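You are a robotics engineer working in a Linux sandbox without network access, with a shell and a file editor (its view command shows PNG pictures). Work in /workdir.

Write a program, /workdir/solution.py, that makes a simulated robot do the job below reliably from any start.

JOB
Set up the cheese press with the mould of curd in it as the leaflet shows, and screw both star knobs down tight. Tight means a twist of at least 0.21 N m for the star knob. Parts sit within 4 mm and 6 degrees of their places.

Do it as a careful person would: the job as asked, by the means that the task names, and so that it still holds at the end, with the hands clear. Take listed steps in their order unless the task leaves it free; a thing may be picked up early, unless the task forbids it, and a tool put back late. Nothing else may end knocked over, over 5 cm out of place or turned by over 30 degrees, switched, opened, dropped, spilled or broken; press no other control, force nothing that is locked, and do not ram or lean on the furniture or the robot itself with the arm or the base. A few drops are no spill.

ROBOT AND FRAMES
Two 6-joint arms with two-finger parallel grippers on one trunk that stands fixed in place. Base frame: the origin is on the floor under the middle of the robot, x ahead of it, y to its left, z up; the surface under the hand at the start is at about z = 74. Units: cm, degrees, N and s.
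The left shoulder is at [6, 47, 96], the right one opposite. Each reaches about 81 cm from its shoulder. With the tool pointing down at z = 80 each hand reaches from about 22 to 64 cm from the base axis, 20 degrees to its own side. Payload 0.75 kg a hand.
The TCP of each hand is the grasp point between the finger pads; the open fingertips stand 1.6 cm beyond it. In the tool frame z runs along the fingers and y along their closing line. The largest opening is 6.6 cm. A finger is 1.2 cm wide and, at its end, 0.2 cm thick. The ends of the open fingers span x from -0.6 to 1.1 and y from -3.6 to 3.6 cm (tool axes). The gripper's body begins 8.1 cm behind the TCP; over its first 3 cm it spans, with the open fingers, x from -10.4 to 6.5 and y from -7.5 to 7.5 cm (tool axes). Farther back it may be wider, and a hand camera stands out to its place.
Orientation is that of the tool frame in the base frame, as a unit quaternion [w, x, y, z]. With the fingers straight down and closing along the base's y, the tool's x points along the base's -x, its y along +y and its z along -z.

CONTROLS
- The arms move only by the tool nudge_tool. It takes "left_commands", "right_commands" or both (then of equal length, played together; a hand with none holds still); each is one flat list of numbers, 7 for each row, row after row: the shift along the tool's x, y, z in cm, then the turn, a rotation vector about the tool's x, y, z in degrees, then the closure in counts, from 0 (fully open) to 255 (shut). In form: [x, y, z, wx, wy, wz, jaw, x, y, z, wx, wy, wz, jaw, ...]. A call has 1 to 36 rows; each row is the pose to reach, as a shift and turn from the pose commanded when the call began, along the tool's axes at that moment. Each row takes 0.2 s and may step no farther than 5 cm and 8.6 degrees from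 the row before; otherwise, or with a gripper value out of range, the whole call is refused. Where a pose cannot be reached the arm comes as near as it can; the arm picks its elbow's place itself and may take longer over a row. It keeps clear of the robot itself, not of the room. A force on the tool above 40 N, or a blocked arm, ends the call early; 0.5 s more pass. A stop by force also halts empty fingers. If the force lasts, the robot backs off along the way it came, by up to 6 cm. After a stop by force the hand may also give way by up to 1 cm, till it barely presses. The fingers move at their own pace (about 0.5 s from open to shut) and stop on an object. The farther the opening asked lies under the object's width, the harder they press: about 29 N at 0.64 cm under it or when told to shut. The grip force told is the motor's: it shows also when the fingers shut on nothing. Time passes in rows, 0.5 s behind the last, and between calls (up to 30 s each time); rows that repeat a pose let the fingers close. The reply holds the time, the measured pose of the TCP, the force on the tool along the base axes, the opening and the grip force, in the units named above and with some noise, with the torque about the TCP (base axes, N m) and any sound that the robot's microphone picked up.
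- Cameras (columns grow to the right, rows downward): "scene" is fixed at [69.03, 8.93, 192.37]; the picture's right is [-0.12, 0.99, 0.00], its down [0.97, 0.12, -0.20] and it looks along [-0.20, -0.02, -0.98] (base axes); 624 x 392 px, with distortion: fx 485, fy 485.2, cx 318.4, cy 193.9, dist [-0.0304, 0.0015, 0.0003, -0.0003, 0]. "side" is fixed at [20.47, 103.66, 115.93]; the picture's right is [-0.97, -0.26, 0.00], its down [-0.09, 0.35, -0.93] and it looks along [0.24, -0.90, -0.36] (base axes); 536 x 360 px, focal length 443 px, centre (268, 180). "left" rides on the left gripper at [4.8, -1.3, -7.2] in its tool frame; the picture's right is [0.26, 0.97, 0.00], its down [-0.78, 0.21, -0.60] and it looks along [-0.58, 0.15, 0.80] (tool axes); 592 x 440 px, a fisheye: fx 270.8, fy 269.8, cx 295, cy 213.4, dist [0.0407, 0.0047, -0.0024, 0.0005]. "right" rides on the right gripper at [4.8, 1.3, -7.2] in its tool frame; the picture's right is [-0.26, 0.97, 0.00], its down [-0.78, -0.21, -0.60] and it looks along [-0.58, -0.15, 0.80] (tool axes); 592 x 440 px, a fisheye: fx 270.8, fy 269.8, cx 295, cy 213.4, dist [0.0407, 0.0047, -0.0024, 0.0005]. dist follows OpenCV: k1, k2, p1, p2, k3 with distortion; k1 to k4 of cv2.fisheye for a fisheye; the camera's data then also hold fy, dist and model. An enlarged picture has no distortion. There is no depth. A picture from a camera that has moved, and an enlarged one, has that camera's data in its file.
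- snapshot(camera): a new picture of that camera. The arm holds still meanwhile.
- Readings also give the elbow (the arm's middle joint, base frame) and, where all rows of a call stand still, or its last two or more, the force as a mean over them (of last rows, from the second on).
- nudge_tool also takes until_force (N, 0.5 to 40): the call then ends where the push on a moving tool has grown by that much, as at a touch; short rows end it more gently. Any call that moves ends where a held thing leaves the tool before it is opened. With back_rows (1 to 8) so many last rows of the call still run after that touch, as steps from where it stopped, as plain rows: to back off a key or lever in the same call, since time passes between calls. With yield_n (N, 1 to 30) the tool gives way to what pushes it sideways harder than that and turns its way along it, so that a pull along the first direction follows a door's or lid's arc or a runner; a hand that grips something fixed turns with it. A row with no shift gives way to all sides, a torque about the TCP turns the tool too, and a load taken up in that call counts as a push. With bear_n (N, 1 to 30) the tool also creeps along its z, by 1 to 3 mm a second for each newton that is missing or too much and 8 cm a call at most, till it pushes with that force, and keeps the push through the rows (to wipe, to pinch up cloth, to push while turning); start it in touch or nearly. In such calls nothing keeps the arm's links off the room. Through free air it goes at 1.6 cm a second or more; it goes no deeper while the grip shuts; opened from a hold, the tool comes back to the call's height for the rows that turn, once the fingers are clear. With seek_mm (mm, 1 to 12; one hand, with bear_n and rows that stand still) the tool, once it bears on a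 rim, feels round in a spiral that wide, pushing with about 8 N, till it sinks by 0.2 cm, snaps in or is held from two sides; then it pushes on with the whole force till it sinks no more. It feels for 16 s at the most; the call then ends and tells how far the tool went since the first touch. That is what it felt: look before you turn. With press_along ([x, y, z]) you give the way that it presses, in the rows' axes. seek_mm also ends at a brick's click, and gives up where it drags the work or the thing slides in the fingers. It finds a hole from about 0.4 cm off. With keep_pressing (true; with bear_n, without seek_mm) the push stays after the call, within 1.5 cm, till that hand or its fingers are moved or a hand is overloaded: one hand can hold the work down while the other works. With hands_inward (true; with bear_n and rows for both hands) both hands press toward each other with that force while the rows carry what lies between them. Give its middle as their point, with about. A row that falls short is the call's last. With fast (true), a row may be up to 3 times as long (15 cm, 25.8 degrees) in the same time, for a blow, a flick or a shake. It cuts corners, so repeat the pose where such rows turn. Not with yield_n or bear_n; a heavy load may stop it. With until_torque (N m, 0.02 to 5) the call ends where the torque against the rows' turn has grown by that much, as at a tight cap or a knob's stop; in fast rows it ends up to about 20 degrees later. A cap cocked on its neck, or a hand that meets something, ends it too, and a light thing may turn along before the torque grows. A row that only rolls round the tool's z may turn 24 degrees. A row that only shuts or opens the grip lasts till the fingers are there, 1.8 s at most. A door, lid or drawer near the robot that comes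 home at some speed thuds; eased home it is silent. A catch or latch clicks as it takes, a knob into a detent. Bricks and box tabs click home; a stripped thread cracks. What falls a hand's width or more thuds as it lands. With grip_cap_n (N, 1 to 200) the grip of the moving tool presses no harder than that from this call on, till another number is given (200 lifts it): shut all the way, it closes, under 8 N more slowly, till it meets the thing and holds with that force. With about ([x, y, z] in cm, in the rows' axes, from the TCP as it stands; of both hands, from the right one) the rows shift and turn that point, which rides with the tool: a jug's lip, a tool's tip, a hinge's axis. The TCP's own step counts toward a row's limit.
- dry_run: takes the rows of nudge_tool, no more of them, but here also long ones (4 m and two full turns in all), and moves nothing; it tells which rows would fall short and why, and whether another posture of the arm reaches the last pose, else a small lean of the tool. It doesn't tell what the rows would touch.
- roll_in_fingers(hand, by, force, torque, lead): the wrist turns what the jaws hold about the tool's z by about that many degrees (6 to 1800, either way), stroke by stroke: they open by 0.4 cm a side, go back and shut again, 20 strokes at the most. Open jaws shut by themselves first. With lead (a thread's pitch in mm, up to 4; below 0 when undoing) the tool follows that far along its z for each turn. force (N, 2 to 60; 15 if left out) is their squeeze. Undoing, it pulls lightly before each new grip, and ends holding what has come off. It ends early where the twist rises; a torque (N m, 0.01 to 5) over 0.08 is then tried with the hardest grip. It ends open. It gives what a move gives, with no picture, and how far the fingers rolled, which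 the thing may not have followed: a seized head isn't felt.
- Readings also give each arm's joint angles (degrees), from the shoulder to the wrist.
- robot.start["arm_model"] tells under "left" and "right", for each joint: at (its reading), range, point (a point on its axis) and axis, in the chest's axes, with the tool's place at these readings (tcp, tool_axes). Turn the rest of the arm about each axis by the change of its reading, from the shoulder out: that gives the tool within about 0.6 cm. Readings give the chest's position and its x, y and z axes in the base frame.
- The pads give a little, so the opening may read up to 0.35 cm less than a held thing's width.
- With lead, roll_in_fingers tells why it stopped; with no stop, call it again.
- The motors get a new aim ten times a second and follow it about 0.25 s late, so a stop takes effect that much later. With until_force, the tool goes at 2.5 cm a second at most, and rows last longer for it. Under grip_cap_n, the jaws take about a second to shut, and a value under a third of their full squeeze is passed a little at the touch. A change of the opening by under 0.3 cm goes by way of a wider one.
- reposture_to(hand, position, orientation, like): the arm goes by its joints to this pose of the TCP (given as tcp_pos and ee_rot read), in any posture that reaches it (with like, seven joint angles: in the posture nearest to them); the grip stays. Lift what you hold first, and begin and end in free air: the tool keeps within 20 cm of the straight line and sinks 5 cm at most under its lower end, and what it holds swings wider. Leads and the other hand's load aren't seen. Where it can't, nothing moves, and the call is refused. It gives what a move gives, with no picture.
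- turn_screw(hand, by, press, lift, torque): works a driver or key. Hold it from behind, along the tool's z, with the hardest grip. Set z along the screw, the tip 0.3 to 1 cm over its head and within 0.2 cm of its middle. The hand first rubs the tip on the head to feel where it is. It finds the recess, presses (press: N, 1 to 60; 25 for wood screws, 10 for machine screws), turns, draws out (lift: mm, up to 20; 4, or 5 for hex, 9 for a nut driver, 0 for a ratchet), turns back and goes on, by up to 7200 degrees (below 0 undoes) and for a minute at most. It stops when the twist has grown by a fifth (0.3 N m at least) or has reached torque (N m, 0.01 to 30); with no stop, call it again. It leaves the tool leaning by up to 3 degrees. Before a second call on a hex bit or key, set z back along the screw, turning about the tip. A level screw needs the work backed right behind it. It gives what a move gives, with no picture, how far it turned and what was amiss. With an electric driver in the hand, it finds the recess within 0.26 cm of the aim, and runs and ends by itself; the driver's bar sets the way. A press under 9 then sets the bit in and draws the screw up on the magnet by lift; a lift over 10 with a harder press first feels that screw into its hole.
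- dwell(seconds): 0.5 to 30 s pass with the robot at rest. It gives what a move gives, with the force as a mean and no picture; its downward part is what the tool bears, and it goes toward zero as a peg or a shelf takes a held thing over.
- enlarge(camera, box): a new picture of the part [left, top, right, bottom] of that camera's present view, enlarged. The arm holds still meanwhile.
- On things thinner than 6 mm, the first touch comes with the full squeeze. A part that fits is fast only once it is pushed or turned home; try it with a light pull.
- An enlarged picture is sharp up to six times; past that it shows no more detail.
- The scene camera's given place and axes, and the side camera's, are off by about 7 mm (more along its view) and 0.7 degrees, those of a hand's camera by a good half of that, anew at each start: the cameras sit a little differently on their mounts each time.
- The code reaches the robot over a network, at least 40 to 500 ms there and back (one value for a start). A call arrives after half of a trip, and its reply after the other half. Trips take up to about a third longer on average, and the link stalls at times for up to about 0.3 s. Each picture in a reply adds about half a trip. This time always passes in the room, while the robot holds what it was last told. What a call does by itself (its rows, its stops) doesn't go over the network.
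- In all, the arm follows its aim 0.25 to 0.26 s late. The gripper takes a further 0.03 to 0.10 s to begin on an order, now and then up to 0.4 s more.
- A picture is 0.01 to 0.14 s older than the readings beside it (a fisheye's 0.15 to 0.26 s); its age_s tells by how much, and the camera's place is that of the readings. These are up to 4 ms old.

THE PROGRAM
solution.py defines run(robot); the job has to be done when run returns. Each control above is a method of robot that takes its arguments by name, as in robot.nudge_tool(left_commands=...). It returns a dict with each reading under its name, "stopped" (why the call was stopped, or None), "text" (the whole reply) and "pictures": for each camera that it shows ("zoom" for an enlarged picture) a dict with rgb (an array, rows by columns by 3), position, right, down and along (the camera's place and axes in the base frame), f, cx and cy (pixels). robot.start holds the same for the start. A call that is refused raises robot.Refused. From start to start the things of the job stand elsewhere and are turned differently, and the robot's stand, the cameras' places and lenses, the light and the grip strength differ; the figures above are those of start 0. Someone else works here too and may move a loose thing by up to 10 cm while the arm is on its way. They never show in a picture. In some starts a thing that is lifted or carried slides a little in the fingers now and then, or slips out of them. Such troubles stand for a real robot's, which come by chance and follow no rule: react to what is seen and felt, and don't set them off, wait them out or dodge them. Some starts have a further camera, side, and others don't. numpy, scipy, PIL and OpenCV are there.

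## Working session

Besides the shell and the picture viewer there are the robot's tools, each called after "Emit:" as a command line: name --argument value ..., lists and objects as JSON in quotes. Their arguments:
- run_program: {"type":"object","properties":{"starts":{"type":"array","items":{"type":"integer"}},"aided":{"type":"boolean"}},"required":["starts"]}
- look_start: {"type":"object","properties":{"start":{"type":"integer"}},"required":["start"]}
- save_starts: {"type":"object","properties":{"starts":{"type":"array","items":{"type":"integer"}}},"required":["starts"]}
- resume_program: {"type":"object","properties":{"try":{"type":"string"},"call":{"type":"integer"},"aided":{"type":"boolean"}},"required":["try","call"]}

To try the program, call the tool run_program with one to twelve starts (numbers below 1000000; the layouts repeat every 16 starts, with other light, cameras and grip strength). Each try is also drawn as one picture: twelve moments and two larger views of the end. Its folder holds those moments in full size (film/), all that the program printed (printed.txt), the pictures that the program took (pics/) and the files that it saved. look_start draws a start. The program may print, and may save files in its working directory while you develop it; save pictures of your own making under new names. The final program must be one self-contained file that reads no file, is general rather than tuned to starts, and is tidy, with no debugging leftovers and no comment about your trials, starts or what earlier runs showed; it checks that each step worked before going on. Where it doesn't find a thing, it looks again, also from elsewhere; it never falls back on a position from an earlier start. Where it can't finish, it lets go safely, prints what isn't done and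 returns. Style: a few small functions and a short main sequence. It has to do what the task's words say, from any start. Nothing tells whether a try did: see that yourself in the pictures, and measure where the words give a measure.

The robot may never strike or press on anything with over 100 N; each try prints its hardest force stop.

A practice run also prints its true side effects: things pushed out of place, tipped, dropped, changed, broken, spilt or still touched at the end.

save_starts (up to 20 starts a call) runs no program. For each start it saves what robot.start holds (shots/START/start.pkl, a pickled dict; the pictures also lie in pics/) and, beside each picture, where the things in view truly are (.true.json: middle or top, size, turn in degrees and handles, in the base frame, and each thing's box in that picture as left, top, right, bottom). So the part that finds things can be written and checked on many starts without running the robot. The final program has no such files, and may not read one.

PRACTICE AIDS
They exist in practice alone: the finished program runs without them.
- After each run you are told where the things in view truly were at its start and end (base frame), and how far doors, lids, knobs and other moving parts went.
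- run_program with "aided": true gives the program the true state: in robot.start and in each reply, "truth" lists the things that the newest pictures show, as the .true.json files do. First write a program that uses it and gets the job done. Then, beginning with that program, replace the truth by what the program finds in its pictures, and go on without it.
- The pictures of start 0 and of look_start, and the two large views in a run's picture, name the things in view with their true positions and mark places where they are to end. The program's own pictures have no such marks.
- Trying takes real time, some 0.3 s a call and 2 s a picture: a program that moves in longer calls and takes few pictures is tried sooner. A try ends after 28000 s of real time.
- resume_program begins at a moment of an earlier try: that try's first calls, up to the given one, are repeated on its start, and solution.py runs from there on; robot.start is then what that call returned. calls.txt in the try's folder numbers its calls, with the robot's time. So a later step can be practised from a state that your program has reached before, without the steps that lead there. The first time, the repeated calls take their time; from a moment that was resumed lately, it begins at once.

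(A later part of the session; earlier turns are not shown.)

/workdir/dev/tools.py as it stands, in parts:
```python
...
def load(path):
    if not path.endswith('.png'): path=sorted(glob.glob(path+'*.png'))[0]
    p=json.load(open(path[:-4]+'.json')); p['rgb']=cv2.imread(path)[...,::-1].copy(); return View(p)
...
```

```bash
cd /workdir && sed -n 851,970p runs/031_start70/log.txt | cut -c1-230
```

```text
773   jaw 4.7 -> 4.74
776   fit base match 0.81 n 170 moved [-0.07  0.01 -0.11  0.   -0.05  0.01] sd [0.04 0.03 0.04 0.05 0.08 0.04]
776   calib miss [-0.02 -0.03 -0.    0.07  0.03  0.01] left [-0.01 -0.02 -0.    0.03  0.01  0.  ] noise [0.05 0.09]
777   fit star knob match 0.89 n 129 moved [-0.03  0.06  0.    0.    0.   -0.03] sd [0.   0.   0.01 0.   0.   0.14]
777   fit star knob match 0.93 n 128 moved [-0.03  0.06  0.    0.    0.   -0.05] sd [0.   0.   0.01 0.   0.   0.14]
777   fit star knob match 0.31 n 129 moved [ 0.    0.01 -0.1   0.    0.   18.96] sd [0.01 0.01 0.02 0.   0.   0.23]
777   fit star knob match 0.26 n 132 moved [ -0.     0.01   0.1    0.     0.   -17.05] sd [0.01 0.   0.02 0.   0.   0.26]
778   moved [ 0.02 -0.05  0.19 -0.13 -0.17  0.25] F [0.4, 0.6, 1.4]
778   settled [ 0.02 -0.05  0.19 -0.13 -0.17  0.25]
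779   moved [ 0.03 -0.01  0.18  0.2  -0.02 -0.12] F [1.0, 2.2, 2.2]
779   settled [ 0.03 -0.01  0.18  0.2  -0.02 -0.12]
780   jaw 0 -> 3.16
781 STOPPED nudge_tool stopped in row 14 (right hand): the torque grew by the amount asked; the commanded pose is now the measured one
783 PROBE -18.72 -17.72 0.18 3.13 [-2.0, -2.6, -3.7]
784 PROBE -19.02 -20.22 0.78 3.13 [0.8, -0.7, -4.1]
784 STROKE right 0.0 62 52.4 21.34 3.13 0.78 62.7 [-0.2   0.13  0.13]
785 TEXT right hand out of reach, approached as far as the arm can: row 1 (row 1: the arm can't take that pose from this posture; short by 0.0 cm and 3.0 degrees)
785   jaw 4.7 -> 4.69
786   moved [-0.01 -0.02 -0.51 -0.16  0.11 -0.02] F [-2.6, -4.5, -2.7]
788   fit base match 0.72 n 196 moved [-0.1   0.01 -0.12  0.01 -0.08  0.01] sd [0.05 0.04 0.05 0.06 0.08 0.04]
788   calib miss [-0.04 -0.02 -0.02  0.06  0.04 -0.02] left [-0.02 -0.01 -0.01  0.03  0.02 -0.01] noise [0.05 0.09]
789   fit star knob match 0.51 n 129 moved [ 0.04 -0.03  0.03  0.    0.   -7.46] sd [0.   0.   0.01 0.   0.   0.16]
789   fit star knob match 0.9 n 130 moved [ 0.05 -0.04  0.03  0.    0.   -7.59] sd [0.   0.   0.01 0.   0.   0.13]
789   fit star knob match 0.9 n 128 moved [ 0.05 -0.04  0.03  0.    0.   12.4 ] sd [0.   0.   0.01 0.   0.   0.13]
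789   fit star knob match 0.23 n 133 moved [  0.    -0.01   0.06   0.     0.   -19.6 ] sd [0.01 0.01 0.02 0.   0.   0.25]
789 FIRM True True 52.4 0.0
790   jaw 4.7 -> 4.69
793   fit base match 0.92 n 27 moved [-0.03 -0.1  -0.07  0.04 -0.08  0.04] sd [0.05 0.06 0.07 0.08 0.11 0.06]
793   calib miss [-0.01  0.02  0.03  0.04 -0.03 -0.03] left [-0.    0.01  0.02  0.02 -0.02 -0.02] noise [0.07 0.12]
794   fit star knob match 0.85 n 139 moved [-0.03 -0.    0.04  0.    0.    0.06] sd [0.01 0.   0.01 0.   0.   0.14]
794   fit star knob match 0.87 n 139 moved [-0.03 -0.    0.05  0.    0.    0.05] sd [0.01 0.   0.01 0.   0.   0.14]
794   fit star knob match 0.82 n 140 moved [-0.03 -0.    0.04  0.    0.   20.04] sd [0.01 0.   0.01 0.   0.   0.14]
794   fit star knob match 0.88 n 129 moved [ -0.03  -0.     0.04   0.     0.   -19.93] sd [0.01 0.   0.01 0.   0.   0.14]
795   moved [-0.46 -1.   -0.1  -0.24 -0.14 -2.95] F [8.3, 8.5, 2.1]
796   moved [-0.51 -1.02 -0.34 -0.52  0.21 -2.82] F [7.9, 7.4, 2.6]
797   moved [-0.51 -0.94 -0.27 -0.4   0.33 -2.79] F [7.2, 7.0, 1.6]
798   moved [-0.57 -0.95 -0.41 -0.51  0.54 -2.7 ] F [7.6, 6.5, 1.9]
799   moved [-0.44 -0.89 -0.11 -0.12  0.38 -2.75] F [7.9, 6.8, 2.6]
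800   moved [-0.44 -1.03 -0.11 -0.41  0.4  -3.11] F [7.3, 7.1, 2.0]
801   settled [-0.15 -0.08 -0.31 -0.28  0.52 -0.18]
802   moved [-0.66 -0.82 -0.16  0.04  0.71 -2.76] F [1.6, -1.2, 3.1]
803   moved [-0.59 -0.7  -0.07 -0.32  0.36 -2.63] F [7.1, 8.3, 2.6]
804   moved [-0.45 -0.67 -0.24  0.06  0.1  -2.79] F [6.0, 4.7, 0.5]
805   moved [-0.51 -0.7  -0.22 -0.04  0.3  -2.78] F [6.6, 5.4, 1.3]
806   moved [-0.57 -0.69 -0.19 -0.15  0.56 -2.62] F [-0.6, -1.3, -2.1]
807   moved [-0.36 -0.71 -0.54 -0.06  0.18 -2.72] F [1.7, 0.0, -1.4]
812   settled [-0.04 -0.24  0.17  0.5  -0.44 -0.83]
813   jaw 0 -> 3.15
814 STROKE right 25.0 32 1.87 21.57 3.15 0.42 54.2 [-0.22 -0.17  0.12]
815   jaw 4.7 -> 4.65
817   moved [-0.5  -0.85 -0.14  0.2   0.45 -2.48] F [7.2, 4.2, 1.3]
818   moved [-0.5  -0.75  0.09  0.27  0.3  -2.52] F [8.1, 5.5, 1.5]
819   moved [-0.6  -0.84 -0.48 -0.03  0.69 -2.51] F [7.1, 5.2, 1.2]
820   moved [-0.65 -0.83 -0.67 -0.24  0.7  -2.54] F [5.4, 3.7, 0.9]
821   moved [-0.58 -0.76 -0.26 -0.02  0.52 -2.63] F [7.2, 4.8, 0.9]
822   settled [-0.05  0.04 -0.08  0.03  0.09 -0.14]
823   jaw 0 -> 3.16
824 STROKE right 25.0 32 60.46 21.57 2.61 0.48 54.2 [-1.58  0.1  -0.12]
825   jaw 4.7 -> 4.7
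827   moved [-0.55 -0.72 -0.16 -0.2   0.33 -2.35] F [8.4, 5.3, 1.5]
828   settled [-0.14 -0.01 -0.17  0.02  0.51 -0.46]
829   jaw 0 -> 3.16
830 STROKE right 25.0 32 59.83 21.55 2.56 0.49 54.8 [-1.69  0.25 -0.23]
831   jaw 4.7 -> 4.73
837   settled [-0.16 -0.01  0.15  0.56 -0.04 -0.57]
838   jaw 0 -> 3.15
839 STROKE right 25.0 32 60.36 21.52 2.44 0.52 54.5 [-1.74  0.62  0.06]
840   jaw 4.7 -> 4.7
846   settled [-0.17  0.03 -0.01  0.29  0.09 -0.21]
847   jaw 0 -> 3.08
848 STROKE right 25.0 32 61.82 21.5 1.73 0.01 54.3 [-2.14  0.77 -0.28]
849   jaw 4.7 -> 4.73
852   moved [-0.58 -0.63  0.1   0.12  0.02 -2.51] F [7.9, 6.3, 1.1]
853   moved [-0.47 -0.77  0.    0.15  0.16 -2.71] F [8.1, 5.6, 1.9]
854   moved [-0.6  -0.61  0.    0.15  0.16 -2.51] F [8.3, 6.1, 1.5]
855   moved [-0.49 -0.78 -0.11  0.08  0.39 -2.87] F [8.3, 5.3, 1.1]
856   settled [-0.01 -0.05 -0.15  0.13  0.36 -0.  ]
857   jaw 0 -> 3.09
858 STOPPED nudge_tool stopped in row 16 (right hand): the held thing left the tool; the commanded pose is now the measured one
859 STROKE right 25.0 32 59.66 21.48 0.0 0.05 54.6 [-2.42  0.96 -0.6 ]
860   jaw 4.7 -> 4.7
861   moved [-0.1   0.01 -0.08 -0.36  0.54  0.38] F [-6.1, -5.0, -3.3]
861 FIRM False False 304.01 4.01
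862   jaw 4.7 -> 4.7
865   fit base match 0.35 n 173 moved [-0.02 -0.08 -0.03 -0.01  0.01 -0.03] sd [0.05 0.04 0.05 0.05 0.08 0.04]
865   calib miss [-0.02  0.13  0.03  0.05 -0.08 -0.06] left [-0.02  0.08  0.02  0.03 -0.04 -0.03] noise [0.05 0.09]
866   fit star knob match 0.88 n 130 moved [ 0.01 -0.01 -0.04  0.    0.   -2.13] sd [0.   0.   0.01 0.   0.   0.14]
866   fit star knob match 0.91 n 130 moved [ 0.01 -0.01 -0.05  0.    0.   -2.18] sd [0.   0.   0.01 0.   0.   0.14]
866   fit star knob match 0.85 n 129 moved [ 0.01 -0.01 -0.05  0.    0.   17.8 ] sd [0.   0.   0.01 0.   0.   0.14]
866   fit star knob match 0.79 n 130 moved [  0.01  -0.01  -0.05   0.     0.   -22.11] sd [0.   0.   0.01 0.   0.   0.14]
867   moved [-0.28  0.11  0.06 -0.06  0.54  0.6 ] F [-2.0, -2.9, -1.0]
869   settled [-0.1  -0.01  0.21 -0.12  0.46  0.1 ]
870   moved [-0.03 -0.05 -0.15 -0.12  0.46  0.4 ] F [0.6, 1.1, 1.4]
870   settled [-0.03 -0.05 -0.15 -0.12  0.46  0.4 ]
871   jaw 0 -> 3.15
872 STOPPED nudge_tool stopped in row 3 (right hand): the torque grew by the amount asked; the commanded pose is now the measured one
874 PROBE 27.95 29.29 0.13 3.15 [-0.9, -2.9, -3.4]
875 PROBE 26.86 26.79 0.49 3.16 [-1.4, -2.4, -2.9]
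875 STROKE right 0.0 62 4.39 21.3 3.16 0.49 61.6 [-0.1  -0.04 -0.15]
876   jaw 4.7 -> 4.73
877   moved [-0.03 -0.05  0.17 -0.25  0.16 -0.01] F [-3.4, -6.1, -1.8]
879   fit base match 0.35 n 176 moved [-0.02 -0.08 -0.   -0.01  0.   -0.02] sd [0.05 0.04 0.05 0.06 0.08 0.04]
879   calib miss [ 0.    0.03  0.11 -0.02  0.01  0.05] left [-0.    0.03  0.07 -0.   -0.    0.02] noise [0.06 0.09]
880   fit star knob match 0.8 n 130 moved [-0.02  0.03  0.02  0.    0.    4.31] sd [0.   0.   0.01 0.   0.   0.14]
880   fit star knob match 0.9 n 131 moved [-0.02  0.03  0.03  0.    0.    4.41] sd [0.   0.   0.01 0.   0.   0.13]
880   fit star knob match 0.17 n 128 moved [-0.03  0.   -0.04  0.    0.   -0.04] sd [0.01 0.01 0.02 0.   0.   0.3 ]
880   fit star knob match 0.89 n 131 moved [ -0.02   0.03   0.03   0.     0.   -15.61] sd [0.   0.   0.01 0.   0.   0.14]
880 FIRM True True 4.39 -0.02
881   jaw 4.7 -> 4.73
884   fit base match 0.12 n 14 moved [-0.02  0.01 -0.   -0.   -0.   -0.01] sd [0.07 0.09 0.07 0.09 0.09 0.06]
884   calib miss [-0.04  0.04 -0.06 -0.03 -0.07 -0.1 ] left [-0.02  0.03 -0.04 -0.01 -0.03 -0.05] noise [0.09 0.11]
885   fit star knob match 0.1 n 127 moved [ 0.04 -0.    0.01  0.    0.   -2.05] sd [0.01 0.01 0.02 0.   0.   0.5 ]
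885   fit star knob match 0.12 n 141 moved [0.03 0.01 0.04 0.   0.   3.87] sd [0.01 0.01 0.02 0.   0.   0.43]
885   fit star knob match 0.12 n 130 moved [ -0.02   0.03   0.08   0.     0.   -33.65] sd [0.01 0.01 0.02 0.   0.   0.39]
885   fit star knob match 0.12 n 130 moved [-0.   -0.02 -0.08  0.    0.   10.85] sd [0.01 0.01 0.02 0.   0.   0.47]
885 TROUBLE the star knob is not seen where it should be
887   fit base match 0.43 n 326 moved [-0.02 -0.05  0.    0.    0.   -0.04] sd [0.01 0.01 0.   0.   0.   0.06]
887   fit base match 0.84 n 321 moved [-0.1  -0.42  0.    0.    0.   -2.26] sd [0.01 0.01 0.   0.   0.   0.05]
887 PRESS 0.84 321 False [-0.03  0.43  0.    0.    0.   -2.26]
893 survey base(40.4,-9.0,74.0,160) grid(40.4,-9.0,77.5,-19) foll(40.4,-9.0,83.3,25) pan(40.4,-9.0,77.1,-19) bar(40.4,-9.0,89.8,-20) moul(40.4,-9.0,78.3,25) bloc(40.4,-9.0,84.1,25) knob(31.0,-5.5,95.3,-151) knob(49.8,-12.3,95.5,17
```

```bash
cd /workdir && python3 - <<'E'
import pickle,numpy as np,glob
np.set_printoptions(precision=2,suppress=True,linewidth=200)
LOG,F=pickle.load(open('runs/031_start70/log.pkl','rb'))
for i in range(779,793):
    n,k,r=LOG[i]
    rows=np.reshape(k.get('right_commands',[]),(-1,7))
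    print(i,n,len(rows),rows[-1] if len(rows) else {a:b for a,b in k.items()},r.get('right_tcp_pos'),r.get('right_joint angles'),r.get('right_moment'),r.get('stopped'))
print(LOG[785][2]['text'])
E
grep -h "TEXT" runs/0[23]*/log.txt | cut -c1-200 | sed 's/^ *[0-9]* //' | sed 's/[0-9.]\+/N/g' | sort | uniq -c | sort -rn | head -20; grep -l "short" runs/0[23]*/log.txt
```

```text
779 nudge_tool 4 [-0.05 -0.1   2.11  0.22 -0.11 -0.54 73.41] [32.44, -4.59, 97.68] [57.6, 30.7, 0.0, 61.5, 1.2, 89.0, 22.0] [-0.08, 0.13, -0.04] None
780 nudge_tool 2 [  0.   0.  -0.   0.   0.   0. 255.] [32.53, -4.63, 97.66] [57.5, 30.6, 0.0, 61.7, 1.1, 88.9, 21.9] [-0.42, 0.05, -0.05] None
781 nudge_tool 24 [  0.43  -0.48  -2.07  -3.01  -1.4   96.02 255.  ] [32.78, -5.03, 97.71] [57.0, 29.9, 0.0, 62.7, 1.1, 88.3, 72.2] [-0.26, 0.26, -0.07] stopped in row 14 (right hand): the torque grew by the amount asked; the commanded pose is now the measured one
782 reposture_to 0 {'hand': 'right', 'position': [32.832154864411194, -4.981815637966225, 99.08246776866247], 'orientation': [-0.0055822616462844685, 0.13246158025681581, 0.9911199987413115, 0.010193929850755217], 'like': [57.0, 29.9, 0.0, 62.7, 1.1, 88.3, 72.2]} [32.78, -5.03, 97.71] [57.1, 29.9, 0.0, 62.7, 1.1, 88.3, 72.1] [0.11, -0.03, 0.02] None
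783 nudge_tool 2 [  0.    -0.02  -0.     0.03  -0.06   2.5  255.  ] [32.77, -5.03, 97.71] [57.1, 29.9, 0.0, 62.7, 1.1, 88.3, 73.8] [0.31, -0.09, 0.18] None
784 nudge_tool 2 [  0.    -0.02  -0.     0.03  -0.06   2.5  255.  ] [32.77, -5.03, 97.72] [57.1, 29.9, 0.0, 62.7, 1.0, 88.3, 74.1] [0.1, 0.04, 0.78] None
785 nudge_tool 2 [-0.   -0.    0.    0.    0.    0.   73.41] [32.8, -5.03, 97.7] [57.1, 29.9, 0.0, 62.7, 0.9, 88.3, 74.1] [-0.09, 0.13, -0.01] None
786 nudge_tool 4 [ 0.05  0.02 -3.28 -0.21 -0.05 -0.09 73.41] [32.76, -5.02, 101.16] [57.1, 29.9, 0.0, 56.0, 0.9, 94.8, 74.1] [0.13, -0.05, 0.01] None
787 nudge_tool 2 [-0.    0.   -0.    0.   -0.   -0.   73.41] [32.77, -5.01, 101.19] [57.1, 29.9, 0.0, 56.0, 0.9, 94.8, 74.1] [0.14, -0.09, 0.0] None
788 snapshot 0 {'camera': 'right'} None None None None
789 enlarge 0 {'camera': 'right', 'box': [242, 86, 356, 184]} None None None None
790 nudge_tool 2 [-0.    0.   -0.    0.   -0.   -0.   73.41] [32.78, -5.01, 101.23] [57.1, 30.0, 0.0, 55.9, 0.9, 94.9, 74.1] [0.2, -0.07, 0.05] None
791 nudge_tool 9 [-19.42   1.11   0.55  -4.38 -24.25 -25.15  73.41] [51.53, -9.63, 100.78] [44.0, 36.4, 0.0, 48.7, -14.1, 76.6, 36.5] [-0.15, 0.11, -0.03] None
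792 nudge_tool 2 [ 0.    0.    0.   -0.   -0.    0.   73.41] [51.55, -9.62, 100.79] [44.0, 36.4, 0.0, 48.7, -14.1, 76.6, 36.5] [-0.1, 0.1, -0.06] None
time: 1290.7
left_tcp_pos: [29.79, 69.62, 108.1]
left_ee_rot: [0.001, -0.375, 0.927, -0.002]
left_contact_force: [0.9, -0.2, 0.4]
left_mean force: [0.04, -0.1, 0.12]
left_moment: [-0.01, 0.0, 0.01]
left_width: 5.61
left_finger_force: 0.1
left_joint angles: [-43.7, -5.8, 0.0, 92.7, 0.3, 93.1, 0.3]
left_elbow: [8.08, 49.1, 126.21]
right_tcp_pos: [32.8, -5.03, 97.7]
right_ee_rot: [-0.01, 0.149, 0.989, -0.004]
right_contact_force: [1.8, 2.8, 1.6]
right_mean force: [2.13, 3.38, 2.28]
right_moment: [-0.09, 0.13, -0.01]
right_width: 4.69
right_finger_force: 0.0
right_joint angles: [57.1, 29.9, 0.0, 62.7, 0.9, 88.3, 74.1]
right_elbow: [17.0, -29.86, 118.94]
right hand out of reach, approached as far as the arm can: row 1 (row 1: the arm can't take that pose from this posture; short by 0.0 cm and 3.0 degrees)
right joints allow a turn about the tool's z of: [100.0, -250.0]
chest position: [-0.0, 0.01, 96.02]
chest axes: [[1.0, 0.0, 0.0], [0.0, 1.0, 0.0], [0.0, 0.0, 1.0]]
     15 TEXT heard: thud
      1 TEXT right hand out of reach, approached as far as the arm can: row N (row N: the arm would meet the robot's body; short by N cm and N degrees)
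      1 TEXT right hand out of reach, approached as far as the arm can: row N (row N: the arm can't take that pose from this posture; short by N cm and N degrees)
      1 TEXT left hand out of reach, approached as far as the arm can: row N (row N: joint N at its end (N is at the shoulder); short by N cm and N degrees)
runs/022_start41/log.txt
runs/025_start2/log.txt
runs/031_start70/log.txt
```

```bash
cd /workdir && sed -n '40,52p;80,92p;120,132p;176,189p;216,229p;280,296p' runs/031_start68/log.txt | cut -c1-200; grep "FIRM\|STROKE" runs/031_start68/log.txt | cut -c1-120 | awk '/FIRM/ || NR>50' | head -90
```

```text
 59   moved [-0.04 -0.03  0.1  -0.04  0.13 -0.12] F [6.6, -12.2, -2.5]
 59   settled [-0.04 -0.03  0.1  -0.04  0.13 -0.12]
 60   moved [ 0.01 -0.02 -0.19  0.05  0.21  0.1 ] F [0.5, 2.1, 4.0]
 60 LOWER True [-0.01  0.02 -0.06] elbow 45.5 F 4.0
 61   jaw 1.9 -> 1.91
 62   moved [ 0.11  0.16 -0.31  0.33 -0.11  0.43] F [-1.8, 1.3, -3.2]
 64   fit base match 0.56 n 136 moved [-0.06  0.03 -0.1   0.07  0.04 -0.04] sd [0.04 0.02 0.02 0.07 0.1  0.05]
 64   calib miss [ 0.18  0.03 -0.1  -0.21 -0.07 -0.11] left [ 0.07  0.01 -0.04 -0.09 -0.03 -0.05] noise [0.04 0.11]
 64   fit whey pan match 0.83 n 174 moved [ 0.04 -0.02 -0.07 -0.42 -0.23 -0.51] sd [0.02 0.01 0.02 0.19 0.22 0.11]
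 64   fit whey pan match 0.8 n 177 moved [-0.04  0.01  0.01  0.18 -0.61 -0.2 ] sd [0.02 0.01 0.02 0.19 0.23 0.11]
 64 PUT 2
 64 CHECKPOINT 64 whey pan
 64 PLAN draining grid [61.47 10.74 74.  ] left lean 45.0 cost 45.49 grip [-5.88  1.58  3.59] to [ 39.94 -11.31  77.5 ]
 93   moved [-0.13  0.16 -0.38  0.3   0.32  0.11] F [0.5, -1.0, -4.4]
 96   settled [ 0.   -0.02 -0.9   1.06  0.48 -0.2 ]
 97   moved [ 0.05 -0.06  0.23 -0.03 -0.07 -0.01] F [-3.5, 4.9, 1.2]
 98   moved [ 0.03  0.21 -0.44  0.58  0.06  0.19] F [-5.3, 10.1, 8.3]
 98 LOWER True [-0.03 -0.21  0.19] elbow 80.5 F 8.3
 99   jaw 2.1 -> 2.11
100   moved [-0.07  0.16 -0.46  0.41  0.63  0.25] F [-0.8, 0.2, -3.3]
102   fit base match 0.7 n 231 moved [-0.01  0.05 -0.08 -0.07 -0.02 -0.05] sd [0.03 0.02 0.02 0.05 0.05 0.04]
102   calib miss [-0.06 -0.02  0.03 -0.04  0.01 -0.11] left [-0.01 -0.01  0.01 -0.02  0.01 -0.04] noise [0.03 0.08]
102   fit draining grid match 0.44 n 296 moved [ 0.02  0.05  0.01 -0.19 -0.06  0.39] sd [0.01 0.02 0.03 0.35 0.25 0.14]
102   fit draining grid match 0.45 n 272 moved [-0.07 -0.16 -0.05 -1.97 -1.76  0.59] sd [0.01 0.02 0.03 0.38 0.33 0.13]
102 PUT 3
102 CHECKPOINT 102 draining grid
122   settled [ 0.06  0.    0.25  0.29 -0.3  -0.03]
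123   moved [ 0.07  0.09  0.24  0.44 -0.3  -0.05] F [1.4, 1.6, -1.4]
124   moved [ 0.08  0.1   0.18  0.51 -0.37 -0.03] F [0.3, 1.4, -0.3]
125   moved [ 0.01  0.14 -0.14  0.37 -0.22 -0.23] F [0.5, -0.4, 4.9]
125 LOWER True [-0.01 -0.14 -0.11] elbow 84.7 F 4.9
126   jaw 1.9 -> 1.9
127   moved [-0.14 -0.04 -0.01 -0.23  0.2   0.03] F [0.3, 0.0, -4.0]
129   fit base match 0.65 n 152 moved [-0.02  0.03 -0.09 -0.01  0.03  0.02] sd [0.04 0.02 0.02 0.06 0.06 0.04]
129   calib miss [-0.08  0.01 -0.09 -0.03 -0.08  0.04] left [-0.03  0.   -0.03 -0.02 -0.03  0.02] noise [0.04 0.08]
129   fit mould match 0.79 n 147 moved [-0.02 -0.05  0.07 -0.29  0.12 -0.05] sd [0.01 0.01 0.02 0.28 0.16 0.85]
129   fit mould match 0.8 n 147 moved [-0.01 -0.07  0.08 -0.62  0.   -0.03] sd [0.01 0.01 0.02 0.27 0.16 1.41]
129 PUT 4
129 CHECKPOINT 129 mould
166   fit follower match 0.68 n 113 moved [ 0.1   0.   -0.07 -0.24  0.51  0.1 ] sd [0.01 0.01 0.01 0.14 0.13 1.4 ]
169   moved [ 0.01  0.13  0.1   0.32 -0.15 -0.06] F [-0.9, 0.2, -4.1]
174   settled [ 0.02  0.02 -0.3  -0.03  0.19 -0.05]
175   moved [-0.06 -0.05  0.01  0.09  0.03  0.2 ] F [1.6, 0.7, 2.3]
176   moved [-0.04 -0.12 -0.3  -0.18  0.12 -0.01] F [0.6, 0.6, 8.5]
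176 LOWER True [0.04 0.12 0.05] elbow 88.7 F 8.5
177   jaw 3.8 -> 3.76
178   moved [ 0.08  0.09  0.1   0.2  -0.22  0.18] F [-1.1, -1.4, -2.8]
180   fit base match 0.67 n 238 moved [-0.02 -0.06 -0.07  0.07 -0.02 -0.04] sd [0.04 0.01 0.02 0.04 0.07 0.03]
180   calib miss [ 0.04  0.03 -0.05 -0.09  0.07  0.01] left [ 0.02  0.01 -0.02 -0.03  0.03  0.  ] noise [0.04 0.08]
180   fit follower match 0.67 n 135 moved [ 0.1   0.13  0.14 -0.77  0.26  0.09] sd [0.01 0.01 0.02 0.19 0.18 0.88]
180   fit follower match 0.6 n 104 moved [ 0.12  0.16  0.24 -0.54  0.31 -2.35] sd [0.01 0.01 0.04 0.24 0.22 1.82]
180 PUT 5
180 CHECKPOINT 180 follower
201   fit pressing block match 0.84 n 51 moved [0.03 0.02 0.05 0.16 0.49 1.22] sd [0.02 0.01 0.01 0.13 0.31 1.52]
202   settled [ 0.04  0.03  0.28  0.07 -0.13 -0.34]
203   moved [ 0.01  0.06 -0.09  0.41 -0.09 -0.09] F [1.7, -0.5, 1.3]
204   moved [ 0.05 -0.03 -0.04  0.3  -0.02 -0.13] F [2.3, 0.4, 1.2]
205   moved [ 0.05 -0.04 -0.29 -0.1  -0.07 -0.  ] F [-1.3, -1.2, 5.2]
205 LOWER True [-0.05  0.04  0.04] elbow 96.3 F 5.2
206   jaw 6.4 -> 6.34
207   moved [-0.12  0.1   0.3   0.39  0.1  -0.04] F [-0.6, 0.0, -3.0]
209   fit base match 0.7 n 123 moved [-0.02 -0.02 -0.04 -0.01  0.01  0.02] sd [0.03 0.01 0.05 0.08 0.06 0.09]
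209   calib miss [-0.01 -0.02 -0.   -0.   -0.06 -0.06] left [-0.   -0.01 -0.    0.   -0.03 -0.03] noise [0.04 0.11]
209   fit pressing block match 0.66 n 62 moved [-0.04  0.22 -0.08 -0.13 -0.07 -0.13] sd [0.01 0.04 0.02 0.24 0.25 0.96]
209   fit pressing block match 0.64 n 62 moved [-0.04  0.27 -0.1   0.11 -0.03 -0.75] sd [0.02 0.04 0.02 0.27 0.27 2.22]
209 PUT 6
209 CHECKPOINT 209 pressing block
247   calib miss [-0.02  0.09 -0.02 -0.04  0.02 -0.02] left [-0.01  0.05 -0.01 -0.02  0.01 -0.01] noise [0.07 0.11]
247   fit cross bar match 0.75 n 169 moved [ 0.11 -0.    0.04  0.44  0.47 -0.13] sd [0.07 0.   0.02 0.74 0.1  0.04]
247   fit cross bar match 0.76 n 169 moved [ 0.2   0.    0.04  0.45  0.58 -0.14] sd [0.09 0.   0.02 0.98 0.12 0.04]
253   settled [ 0.09  0.02 -0.13 -0.03 -0.16 -0.22]
255   moved [-0.03  0.06  0.01  0.05 -0.22  0.08] F [6.4, 8.5, 0.3]
256   moved [ 0.04  0.02  0.13  0.05 -0.22  0.08] F [0.9, 1.4, 1.0]
257   moved [-0.02 -0.04 -0.   -0.1  -0.1   0.08] F [1.2, 1.0, 0.9]
258   moved [-0.08 -0.1  -0.21 -0.17 -0.03  0.08] F [0.8, 1.1, 7.8]
258 LOWER True [ 0.08  0.1  -0.04] elbow 76.5 F 7.8
259   jaw 5.6 -> 5.56
260   moved [ 0.05 -0.06 -0.15 -0.15 -0.   -0.02] F [0.0, -0.6, -3.8]
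262   fit base match 0.73 n 201 moved [ 0.01 -0.01 -0.13  0.02  0.01 -0.01] sd [0.04 0.03 0.03 0.05 0.06 0.03]
262   calib miss [ 0.04 -0.01 -0.09  0.08  0.01 -0.06] left [ 0.01 -0.   -0.04  0.03  0.   -0.03] noise [0.04 0.08]
262   fit cross bar match 0.75 n 194 moved [ 0.06  0.11  0.19 -0.43  0.91  0.02] sd [0.02 0.01 0.04 0.64 0.23 0.05]
262   fit cross bar match 0.78 n 182 moved [-0.28  0.11  0.26 -1.42  0.19  0.09] sd [0.04 0.02 0.04 1.51 0.27 0.05]
262 PUT 7
262 CHECKPOINT 262 cross bar
526 FIRM False False 1647.81 27.81
644 FIRM False False 1589.17 29.17
663 FIRM False False 359.71 -0.29
689 FIRM True False 116.93 -22.37
701 STROKE right 0.0 62 119.08 21.48 3.16 0.09 81.4 [-0.07  0.09  0.18]
705 STROKE right 0.0 62 119.9 21.44 3.18 0.09 81.5 [-0.06  0.09  0.03]
709 STROKE right 0.0 62 119.98 21.4 3.17 0.08 81.5 [-0.03  0.07  0.07]
711 FIRM False False 358.97 -1.03
725 STROKE right 25.0 32 6.33 21.48 3.16 0.23 57.7 [ 0.16  0.04 -0.01]
732 STROKE right 25.0 32 13.76 21.47 3.12 0.5 65.9 [-0.06 -0.03 -0.07]
737 FIRM True True 20.08 0.91
752 STROKE right 0.0 62 100.55 21.33 3.12 0.46 81.1 [-0.19  0.22  0.28]
757 FIRM True False 100.55 18.99
772 STROKE right 25.0 32 6.19 21.52 3.15 0.05 57.0 [ 0.02  0.01 -0.22]
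776 STROKE right 25.0 32 59.43 21.52 3.16 0.08 57.2 [ 0.12 -0.01 -0.03]
797 STROKE right 25.0 32 56.11 21.5 3.16 0.21 59.4 [ 0.16  0.03 -0.27]
802 STROKE right 25.0 32 3.25 21.48 3.18 0.01 57.5 [-0.03  0.01 -0.15]
823 STROKE right 25.0 32 58.98 21.48 3.15 0.23 58.1 [ 0.17  0.   -0.4 ]
844 STROKE right 25.0 32 58.24 21.46 3.15 0.24 57.7 [-0.02  0.05 -0.38]
848 STROKE right 25.0 32 3.49 21.44 3.17 0.11 57.1 [ 0.06 -0.04 -0.16]
852 STROKE right 25.0 32 59.86 21.44 3.15 0.21 57.4 [-0.03  0.   -0.05]
854 FIRM False False 305.56 5.56
866 STROKE right 0.0 62 22.08 21.3 3.11 0.47 80.3 [-0.03  0.03  0.05]
871 FIRM True True 22.08 0.09
880 STROKE right 25.0 32 57.71 21.49 3.17 0.16 57.4 [ 0.07 -0.03  0.14]
884 STROKE right 25.0 32 59.6 21.47 3.16 0.34 57.3 [-0.   -0.06  0.03]
888 STROKE right 25.0 32 59.34 21.45 3.12 0.43 57.8 [0.02 0.   0.1 ]
892 STROKE right 25.0 32 60.36 21.43 3.12 0.42 56.8 [-0.06 -0.    0.06]
896 STROKE right 25.0 32 61.47 21.41 3.12 0.14 57.2 [ 0.03 -0.04  0.06]
900 STROKE right 25.0 32 59.89 21.39 3.11 0.21 57.3 [ 0.02 -0.01  0.01]
902 FIRM False False 358.37 -1.63
918 STROKE right 0.0 62 19.99 21.32 3.13 0.48 79.9 [-0.07 -0.01 -0.01]
923 FIRM True True 19.99 0.1
932 STROKE right 25.0 32 49.86 21.37 3.13 0.13 57.8 [ 0.08 -0.07  0.26]
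936 STROKE right 25.0 32 60.32 21.35 3.17 0.18 57.7 [-0.02 -0.08  0.15]
940 STROKE right 25.0 32 59.86 21.33 3.19 0.19 57.9 [-0.03 -0.05  0.15]
944 STROKE right 25.0 32 59.9 21.31 3.16 0.18 57.9 [-0.08 -0.    0.01]
948 STROKE right 25.0 32 59.35 21.29 3.15 0.41 57.5 [ 0.01 -0.    0.07]
964 STROKE right 25.0 32 46.07 21.27 3.09 0.5 63.1 [ 0.23  0.1  -0.13]
969 FIRM True False 335.36 17.11
986 STROKE right 0.0 62 17.24 21.35 3.09 0.46 79.5 [-0.04 -0.02 -0.12]
991 FIRM True True 17.24 0.18
1003 STROKE right 25.0 32 20.91 21.36 3.14 0.57 62.4 [0.04 0.02 0.09]
1008 FIRM True True 20.91 -0.0
1030 STROKE right 0.0 62 79.06 21.35 3.09 0.51 80.8 [-0.11  0.14  0.04]
1035 FIRM True True 79.06 -0.06
1059 STROKE right 25.0 32 25.48 21.4 3.17 0.46 60.2 [ 0.1   0.05 -0.01]
1064 FIRM True True 25.48 0.15
```

```bash
cd /workdir && grep -B6 -A8 "TEXT.*short" runs/022_start41/log.txt runs/025_start2/log.txt | cut -c1-220; ls runs/031_start68 runs/031_start68/film; ls runs/031_start68/pics | wc -l
```

```text
runs/022_start41/log.txt-567   calib miss [ 0.05  0.01 -0.   -0.12 -0.1  -0.02] left [ 0.04  0.01 -0.   -0.11 -0.09 -0.02] noise [0.14 0.4 ]
runs/022_start41/log.txt-568   fit star knob match 0.74 n 159 moved [-0.09  0.    0.03 -0.95 -0.09 -0.07] sd [0.01 0.   0.01 0.09 0.12 0.31]
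runs/022_start41/log.txt-568   fit star knob match 0.72 n 159 moved [-0.09  0.    0.03 -0.95 -0.11 -0.06] sd [0.01 0.   0.01 0.09 0.12 0.32]
runs/022_start41/log.txt-568   fit star knob match 0.47 n 152 moved [ 0.32 -0.04 -0.17 -1.59  4.84  5.14] sd [0.02 0.01 0.01 0.13 0.12 0.57]
runs/022_start41/log.txt-568   fit star knob match 0.39 n 156 moved [ 0.3  -0.03 -0.16 -1.02  4.89 -5.11] sd [0.02 0.01 0.01 0.14 0.14 0.67]
runs/022_start41/log.txt-568   settled [-0.16 -0.08  0.02 -0.01  0.15 -0.24]
runs/022_start41/log.txt:569 TEXT right hand out of reach, approached as far as the arm can: row 2 (row 2: the arm would meet the robot's body; short by 0.6 cm and 0.0 degrees)
runs/022_start41/log.txt-569   moved [-0.02 -0.08 -0.92  0.06  0.14 -0.02] F [-3.3, -6.3, 2.5]
runs/022_start41/log.txt-569 LOWER True [0.02 0.08 0.42] elbow 56.6 F 2.5
runs/022_start41/log.txt-570   jaw 4.7 -> 4.64
runs/022_start41/log.txt-571   moved [ 0.02  0.04 -0.63  0.35 -0.03 -0.43] F [1.5, 4.2, -3.1]
runs/022_start41/log.txt-571 PUT 12
runs/022_start41/log.txt-571 PLAN star knob [27. 20. 74.] left lean 0.0 cost 1.7 grip [0.35 0.   2.6 ] to [42.53 13.4  96.05]
runs/022_start41/log.txt-572   jaw 4.7 -> 4.74
runs/022_start41/log.txt-576   calib miss [-0.06  0.04  0.11 -0.04 -0.21  0.04] left [-0.01  0.01  0.03 -0.01 -0.05  0.02] noise [0.07 0.16]
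--
runs/025_start2/log.txt-189   calib miss [-0.07  0.07 -0.04 -0.01 -0.1   0.03] left [-0.01  0.01 -0.01 -0.   -0.03  0.01] noise [0.03 0.08]
runs/025_start2/log.txt-189   fit draining grid match 0.59 n 303 moved [ 0.13 -0.16  0.15 -0.23  0.27 -0.06] sd [0.02 0.01 0.03 0.16 0.25 0.11]
runs/025_start2/log.txt-189   fit draining grid match 0.54 n 301 moved [-0.01 -0.08  0.14 -0.45 -0.98  0.53] sd [0.02 0.01 0.03 0.15 0.22 0.1 ]
runs/025_start2/log.txt-193   moved [ 0.07  0.15 -0.33  0.03 -0.03  0.08] F [6.0, -10.7, -3.1]
runs/025_start2/log.txt-194   settled [ 0.01  0.07 -0.37 -0.   -0.07  0.11]
runs/025_start2/log.txt-195   moved [ 0.13 -0.07  0.24 -0.07 -0.24  0.1 ] F [0.2, -1.7, 2.6]
runs/025_start2/log.txt:196 TEXT left hand out of reach, approached as far as the arm can: row 3 (row 3: joint 2 at its end (1 is at the shoulder); short by 0.4 cm and 0.0 degrees)
runs/025_start2/log.txt-196   moved [ 0.04  0.06 -0.74  0.31  0.18  0.3 ] F [0.8, -2.2, 3.2]
runs/025_start2/log.txt-196 LOWER True [-0.04 -0.06  0.24] elbow 28.7 F 3.2
runs/025_start2/log.txt-197   jaw 2.1 -> 2.11
runs/025_start2/log.txt-198   moved [ 0.13 -0.17 -0.74  0.37 -0.15  0.2 ] F [-1.3, -0.5, -3.2]
runs/025_start2/log.txt-200   fit base match 0.67 n 217 moved [-0.04 -0.04 -0.05  0.03 -0.07  0.03] sd [0.02 0.02 0.02 0.05 0.07 0.05]
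runs/025_start2/log.txt-200   calib miss [ 0.04 -0.   -0.06 -0.    0.09 -0.01] left [ 0.01  0.   -0.02 -0.    0.03  0.  ] noise [0.03 0.09]
runs/025_start2/log.txt-200   fit draining grid match 0.69 n 263 moved [ 0.07 -0.    0.16  0.08  0.71 -0.37] sd [0.01 0.01 0.03 0.23 0.3  0.11]
runs/025_start2/log.txt-200   fit draining grid match 0.67 n 223 moved [ 0.08  0.04  0.22 -1.23  1.49 -0.44] sd [0.02 0.01 0.04 0.23 0.34 0.12]
runs/031_start68:
calls.txt
film
film.png
log.pkl
log.txt
map.npy
pics
printed.txt
solution.py
state102.pkl
state129.pkl
state180.pkl
state209.pkl
state262.pkl
state296.pkl
state329.pkl
state33.pkl
state362.pkl
state394.pkl
state422.pkl
state463.pkl
state64.pkl

runs/031_start68/film:
00_0s.png
01_66s.png
02_117s.png
03_192s.png
04_304s.png
05_474s.png
06_649s.png
07_844s.png
08_1040s.png
09_1280s.png
10_1577s.png
11_1927s.png
364
```

```bash
cd /workdir && awk '$1>=664 && $1<=970' runs/031_start68/log.txt | grep -v "calib miss\|jaw\|settled\|  moved" | cut -c1-170 | awk '!/fit star/ || c++%4==0' | sed 's/stopped in row/row/; s/(right hand).*//' | head -230
```

```text
667   fit base match 0.69 n 4 moved [-0.  0. -0. -0. -0. -0.] sd [0.06 0.08 0.07 0.09 0.08 0.06]
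668   fit star knob match 0.25 n 138 moved [ 0.04  0.03 -0.02  0.    0.   -6.78] sd [0.01 0.01 0.01 0.   0.   0.31]
672 STROKE right 25.0 32 44.8 21.53 3.18 0.12 57.6 [-0.04  0.02  0.4 ]
676 STROKE right 25.0 32 58.82 21.52 3.12 0.35 57.4 [-0.1  -0.01  0.05]
680 STOPPED nudge_tool row 4 
682 PROBE 50.66 50.68 0.43 3.1 [2.3, 1.7, 3.7]
683 PROBE 48.56 48.18 0.36 3.13 [3.8, 3.0, 3.7]
684 PROBE 46.2 45.68 0.49 3.13 [4.1, 2.8, 2.3]
684 STROKE right 25.0 32 13.31 21.5 3.13 0.49 66.1 [-0.05 -0.08 -0.04]
688   fit base match 0.0 n 0 moved [0. 0. 0. 0. 0. 0.] sd [0.08 0.09 0.08 0.09 0.12 0.06]
689   fit star knob match 0.15 n 128 moved [-0.04  0.   -0.02  0.    0.    3.65] sd [0.01 0.01 0.01 0.   0.   0.37]
689 FIRM True False 116.93 -22.37
693   fit base match 0.82 n 177 moved [-0.05  0.03 -0.18 -0.07 -0.08 -0.05] sd [0.05 0.05 0.05 0.08 0.09 0.05]
694   fit star knob match 0.92 n 129 moved [ 0.02 -0.02  0.02  0.    0.   -0.87] sd [0.   0.   0.01 0.   0.   0.13]
701 STROKE right 0.0 62 119.08 21.48 3.16 0.09 81.4 [-0.07  0.09  0.18]
705 STROKE right 0.0 62 119.9 21.44 3.18 0.09 81.5 [-0.06  0.09  0.03]
709 STROKE right 0.0 62 119.98 21.4 3.17 0.08 81.5 [-0.03  0.07  0.07]
711 FIRM False False 358.97 -1.03
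715   fit base match 0.86 n 24 moved [-0.01 -0.02  0.    0.   -0.    0.  ] sd [0.06 0.06 0.09 0.07 0.13 0.05]
716   fit star knob match 0.83 n 138 moved [ 0.01  0.05 -0.05  0.    0.    0.11] sd [0.01 0.   0.01 0.   0.   0.14]
722 STOPPED nudge_tool row 3 
724 PROBE 1.78 2.2 0.25 3.15 [-2.0, -3.3, -9.4]
725 PROBE -0.9 -0.28 0.23 3.16 [-4.0, -4.4, -9.2]
725 STROKE right 25.0 32 6.33 21.48 3.16 0.23 57.7 [ 0.16  0.04 -0.01]
729 STOPPED nudge_tool row 4 
731 PROBE 47.53 47.77 0.44 3.1 [4.6, 4.0, 3.4]
732 PROBE 45.53 45.27 0.5 3.12 [2.7, 3.1, 1.0]
732 STROKE right 25.0 32 13.76 21.47 3.12 0.5 65.9 [-0.06 -0.03 -0.07]
736   fit base match 0.0 n 0 moved [0. 0. 0. 0. 0. 0.] sd [0.07 0.09 0.08 0.08 0.11 0.06]
737   fit star knob match 0.15 n 128 moved [-0.    0.03 -0.    0.    0.    4.89] sd [0.01 0.01 0.02 0.   0.   0.33]
737 FIRM True True 20.08 0.91
741   fit base match 0.81 n 175 moved [-0.05  0.04 -0.18 -0.07 -0.08 -0.06] sd [0.05 0.05 0.05 0.08 0.09 0.05]
742   fit star knob match 0.92 n 129 moved [-0.03  0.02 -0.02  0.    0.   -0.01] sd [0.   0.   0.01 0.   0.   0.13]
749 STOPPED nudge_tool row 24 
751 PROBE -40.38 -40.35 0.37 3.12 [0.5, -0.5, 1.5]
752 PROBE -42.28 -42.85 0.46 3.12 [-1.2, -2.4, -2.8]
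752 STROKE right 0.0 62 100.55 21.33 3.12 0.46 81.1 [-0.19  0.22  0.28]
756   fit base match 0.68 n 128 moved [-0.    0.03 -0.13 -0.06 -0.03 -0.06] sd [0.05 0.05 0.05 0.07 0.09 0.05]
757   fit star knob match 0.16 n 129 moved [-0.02  0.   -0.03  0.    0.    6.93] sd [0.   0.01 0.02 0.   0.   0.27]
757 FIRM True False 100.55 18.99
761   fit base match 0.85 n 20 moved [-0.01 -0.01 -0.    0.   -0.    0.  ] sd [0.06 0.06 0.09 0.07 0.12 0.05]
762   fit star knob match 0.83 n 128 moved [ 0.07 -0.    0.04  0.    0.    0.  ] sd [0.01 0.   0.01 0.   0.   0.14]
772 STROKE right 25.0 32 6.19 21.52 3.15 0.05 57.0 [ 0.02  0.01 -0.22]
776 STROKE right 25.0 32 59.43 21.52 3.16 0.08 57.2 [ 0.12 -0.01 -0.03]
780 STOPPED nudge_tool row 6 
782 PROBE 40.28 40.97 0.12 3.13 [-4.4, -3.5, -1.3]
783 PROBE 38.28 38.48 0.21 3.16 [-0.1, -0.2, 5.6]
784 PROBE 35.76 35.98 0.27 3.16 [0.7, -0.4, -5.5]
785 PROBE 33.01 33.49 0.25 3.16 [-2.9, -1.1, 0.7]
786 PROBE 30.09 30.99 0.02 3.16 [-0.5, 0.9, -0.2]
787 PROBE 27.8 28.5 0.11 3.15 [-0.4, -1.8, -6.7]
788 PROBE 24.94 26.01 0.11 3.12 [-5.4, -4.4, -4.6]
789 PROBE 22.23 23.52 0.07 3.14 [-1.8, -3.4, -7.3]
790 PROBE 19.74 21.03 0.05 3.11 [-4.5, -5.6, -6.8]
791 PROBE 17.71 18.54 0.14 3.08 [-9.3, -6.6, -4.3]
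792 PROBE 15.78 16.05 0.34 3.1 [-5.9, -5.3, -8.4]
793 PROBE 13.31 13.56 0.35 3.12 [-8.4, -6.7, -6.7]
794 PROBE 10.69 11.07 0.41 3.13 [-2.0, -3.1, -6.7]
795 PROBE 8.19 8.59 0.28 3.14 [-2.0, -2.7, -7.5]
796 PROBE 5.57 6.1 0.28 3.15 [-7.6, -6.5, -7.6]
797 PROBE 3.06 3.61 0.21 3.16 [-10.8, -9.8, -6.2]
797 STROKE right 25.0 32 56.11 21.5 3.16 0.21 59.4 [ 0.16  0.03 -0.27]
801 STOPPED nudge_tool row 3 
802 STROKE right 25.0 32 3.25 21.48 3.18 0.01 57.5 [-0.03  0.01 -0.15]
806 STOPPED nudge_tool row 7 
808 PROBE 38.04 38.5 0.25 3.15 [2.8, 2.5, -4.9]
809 PROBE 35.69 36.01 0.2 3.19 [-3.3, -3.5, 2.3]
810 PROBE 33.17 33.52 0.24 3.2 [-1.8, -1.2, -4.7]
811 PROBE 30.31 31.02 0.23 3.2 [2.4, -1.6, -7.1]
812 PROBE 28.03 28.53 0.16 3.2 [-2.1, -3.4, -9.1]
813 PROBE 25.0 26.04 0.21 3.19 [-4.3, -5.4, -6.8]
814 PROBE 22.43 23.55 0.14 3.17 [-2.8, -3.9, -7.7]
815 PROBE 19.57 21.06 -0.04 3.16 [-8.1, -5.8, -5.6]
816 PROBE 17.51 18.57 0.05 3.12 [-5.5, -5.6, -8.3]
817 PROBE 15.21 16.09 0.15 3.12 [-9.1, -7.6, -2.9]
818 PROBE 13.23 13.6 0.27 3.12 [-7.5, -7.9, -6.0]
819 PROBE 10.87 11.11 0.31 3.11 [-6.6, -6.0, -6.8]
820 PROBE 8.61 8.63 0.36 3.12 [-7.9, -8.3, -5.9]
821 PROBE 5.68 6.14 0.34 3.14 [-7.5, -7.6, -6.7]
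822 PROBE 2.84 3.65 0.28 3.14 [-7.7, -8.2, -7.4]
823 PROBE 0.77 1.17 0.23 3.15 [-8.0, -7.6, -6.7]
823 STROKE right 25.0 32 58.98 21.48 3.15 0.23 58.1 [ 0.17  0.   -0.4 ]
827 STOPPED nudge_tool row 7 
829 PROBE 40.45 40.66 0.22 3.12 [-0.4, -0.2, -3.1]
830 PROBE 38.23 38.17 0.42 3.12 [-1.7, -1.4, -1.0]
831 PROBE 35.1 35.67 0.29 3.14 [-1.2, -2.3, -1.2]
832 PROBE 32.7 33.18 0.33 3.17 [-2.0, -1.8, -7.4]
833 PROBE 30.4 30.68 0.29 3.18 [-1.2, -1.4, -4.1]
834 PROBE 27.81 28.19 0.25 3.18 [-4.6, -4.7, -8.5]
835 PROBE 25.1 25.7 0.23 3.18 [-5.6, -5.6, -8.1]
836 PROBE 22.15 23.2 0.19 3.17 [-2.2, -4.7, -6.2]
837 PROBE 19.36 20.71 0.07 3.13 [-6.7, -6.5, -7.3]
838 PROBE 17.09 18.22 0.17 3.12 [-8.3, -7.4, -8.0]
839 PROBE 14.94 15.73 0.09 3.08 [-5.7, -6.8, -7.9]
840 PROBE 12.42 13.24 0.16 3.07 [-10.7, -9.8, -2.6]
841 PROBE 10.61 10.76 0.26 3.1 [-7.7, -7.6, -8.7]
842 PROBE 8.1 8.27 0.36 3.11 [-12.1, -11.3, -6.5]
843 PROBE 5.16 5.78 0.26 3.12 [-12.5, -11.5, -6.1]
844 PROBE 2.57 3.29 0.24 3.15 [-7.3, -7.9, -7.9]
844 STROKE right 25.0 32 58.24 21.46 3.15 0.24 57.7 [-0.02  0.05 -0.38]
848 STROKE right 25.0 32 3.49 21.44 3.17 0.11 57.1 [ 0.06 -0.04 -0.16]
852 STROKE right 25.0 32 59.86 21.44 3.15 0.21 57.4 [-0.03  0.   -0.05]
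854 FIRM False False 305.56 5.56
858   fit base match 0.75 n 176 moved [-0.01  0.02 -0.15 -0.04 -0.03 -0.06] sd [0.05 0.04 0.05 0.07 0.09 0.04]
859   fit star knob match 0.85 n 129 moved [-0.01  0.1   0.03  0.    0.   -0.09] sd [0.   0.   0.01 0.   0.   0.14]
863 STOPPED nudge_tool row 6 
865 PROBE 19.09 19.26 0.32 3.11 [-0.1, -0.6, -0.1]
866 PROBE 17.12 16.76 0.47 3.11 [-1.4, -1.5, -3.0]
866 STROKE right 0.0 62 22.08 21.3 3.11 0.47 80.3 [-0.03  0.03  0.05]
870   fit base match 0.78 n 185 moved [-0.    0.01 -0.17 -0.04 -0.04 -0.04] sd [0.04 0.04 0.04 0.06 0.07 0.03]
871   fit star knob match 0.18 n 129 moved [-0.02  0.02 -0.01  0.    0.    1.04] sd [0.01 0.   0.02 0.   0.   0.3 ]
871 FIRM True True 22.08 0.09
875   fit base match 0.0 n 0 moved [0. 0. 0. 0. 0. 0.] sd [0.08 0.08 0.07 0.09 0.08 0.06]
876   fit star knob match 0.88 n 127 moved [-0.03 -0.04  0.08  0.    0.   -2.56] sd [0.   0.   0.01 0.   0.   0.14]
880 STROKE right 25.0 32 57.71 21.49 3.17 0.16 57.4 [ 0.07 -0.03  0.14]
884 STROKE right 25.0 32 59.6 21.47 3.16 0.34 57.3 [-0.   -0.06  0.03]
888 STROKE right 25.0 32 59.34 21.45 3.12 0.43 57.8 [0.02 0.   0.1 ]
892 STROKE right 25.0 32 60.36 21.43 3.12 0.42 56.8 [-0.06 -0.    0.06]
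896 STROKE right 25.0 32 61.47 21.41 3.12 0.14 57.2 [ 0.03 -0.04  0.06]
900 STROKE right 25.0 32 59.89 21.39 3.11 0.21 57.3 [ 0.02 -0.01  0.01]
902 FIRM False False 358.37 -1.63
906   fit base match 0.75 n 180 moved [-0.02  0.02 -0.16 -0.05 -0.05 -0.07] sd [0.05 0.04 0.04 0.07 0.09 0.04]
907   fit star knob match 0.89 n 129 moved [-0.02  0.02  0.    0.    0.    0.14] sd [0.   0.   0.01 0.   0.   0.14]
916 STOPPED nudge_tool row 6 
918 PROBE 19.26 18.94 0.48 3.13 [-0.9, -2.2, -4.0]
918 STROKE right 0.0 62 19.99 21.32 3.13 0.48 79.9 [-0.07 -0.01 -0.01]
922   fit base match 0.74 n 186 moved [-0.01  0.03 -0.15 -0.03 -0.05 -0.03] sd [0.04 0.04 0.04 0.06 0.07 0.03]
923   fit star knob match 0.17 n 129 moved [ 0.01  0.    0.01  0.    0.   -2.21] sd [0.01 0.   0.02 0.   0.   0.31]
923 FIRM True True 19.99 0.1
927   fit base match 0.6 n 4 moved [ 0.01 -0.    0.    0.    0.    0.  ] sd [0.06 0.08 0.07 0.08 0.08 0.06]
928   fit star knob match 0.39 n 128 moved [-0.03  0.02 -0.01  0.    0.   -9.15] sd [0.01 0.01 0.01 0.   0.   0.19]
932 STROKE right 25.0 32 49.86 21.37 3.13 0.13 57.8 [ 0.08 -0.07  0.26]
936 STROKE right 25.0 32 60.32 21.35 3.17 0.18 57.7 [-0.02 -0.08  0.15]
940 STROKE right 25.0 32 59.86 21.33 3.19 0.19 57.9 [-0.03 -0.05  0.15]
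944 STROKE right 25.0 32 59.9 21.31 3.16 0.18 57.9 [-0.08 -0.    0.01]
948 STROKE right 25.0 32 59.35 21.29 3.15 0.41 57.5 [ 0.01 -0.    0.07]
952 STOPPED nudge_tool row 7 
954 PROBE 36.68 37.93 0.14 3.15 [-0.2, -0.7, 0.0]
955 PROBE 35.3 35.44 0.42 3.14 [-2.1, -3.3, -3.5]
956 PROBE 32.88 32.95 0.38 3.15 [-2.1, -0.2, -1.8]
957 PROBE 30.28 30.45 0.32 3.15 [-6.1, -4.9, -6.7]
958 PROBE 27.77 27.96 0.21 3.15 [-2.9, -3.1, -5.1]
959 PROBE 25.16 25.48 0.25 3.14 [-8.1, -5.8, -6.7]
960 PROBE 22.04 22.99 0.16 3.13 [-7.5, -6.1, -7.0]
961 PROBE 19.47 20.5 0.26 3.1 [-5.6, -5.7, -5.7]
962 PROBE 17.67 18.01 0.33 3.1 [-9.2, -8.5, -5.9]
963 PROBE 15.63 15.52 0.43 3.1 [-9.1, -7.6, -6.8]
964 PROBE 13.18 13.04 0.5 3.09 [-9.0, -7.0, -6.6]
964 STROKE right 25.0 32 46.07 21.27 3.09 0.5 63.1 [ 0.23  0.1  -0.13]
968   fit base match 0.9 n 26 moved [-0.04 -0.07 -0.09  0.02 -0.1   0.01] sd [0.06 0.06 0.08 0.07 0.13 0.05]
969   fit star knob match 0.26 n 128 moved [-0.02 -0.07 -0.02  0.    0.    5.15] sd [0.01 0.   0.01 0.   0.   0.27]
969 FIRM True False 335.36 17.11
```

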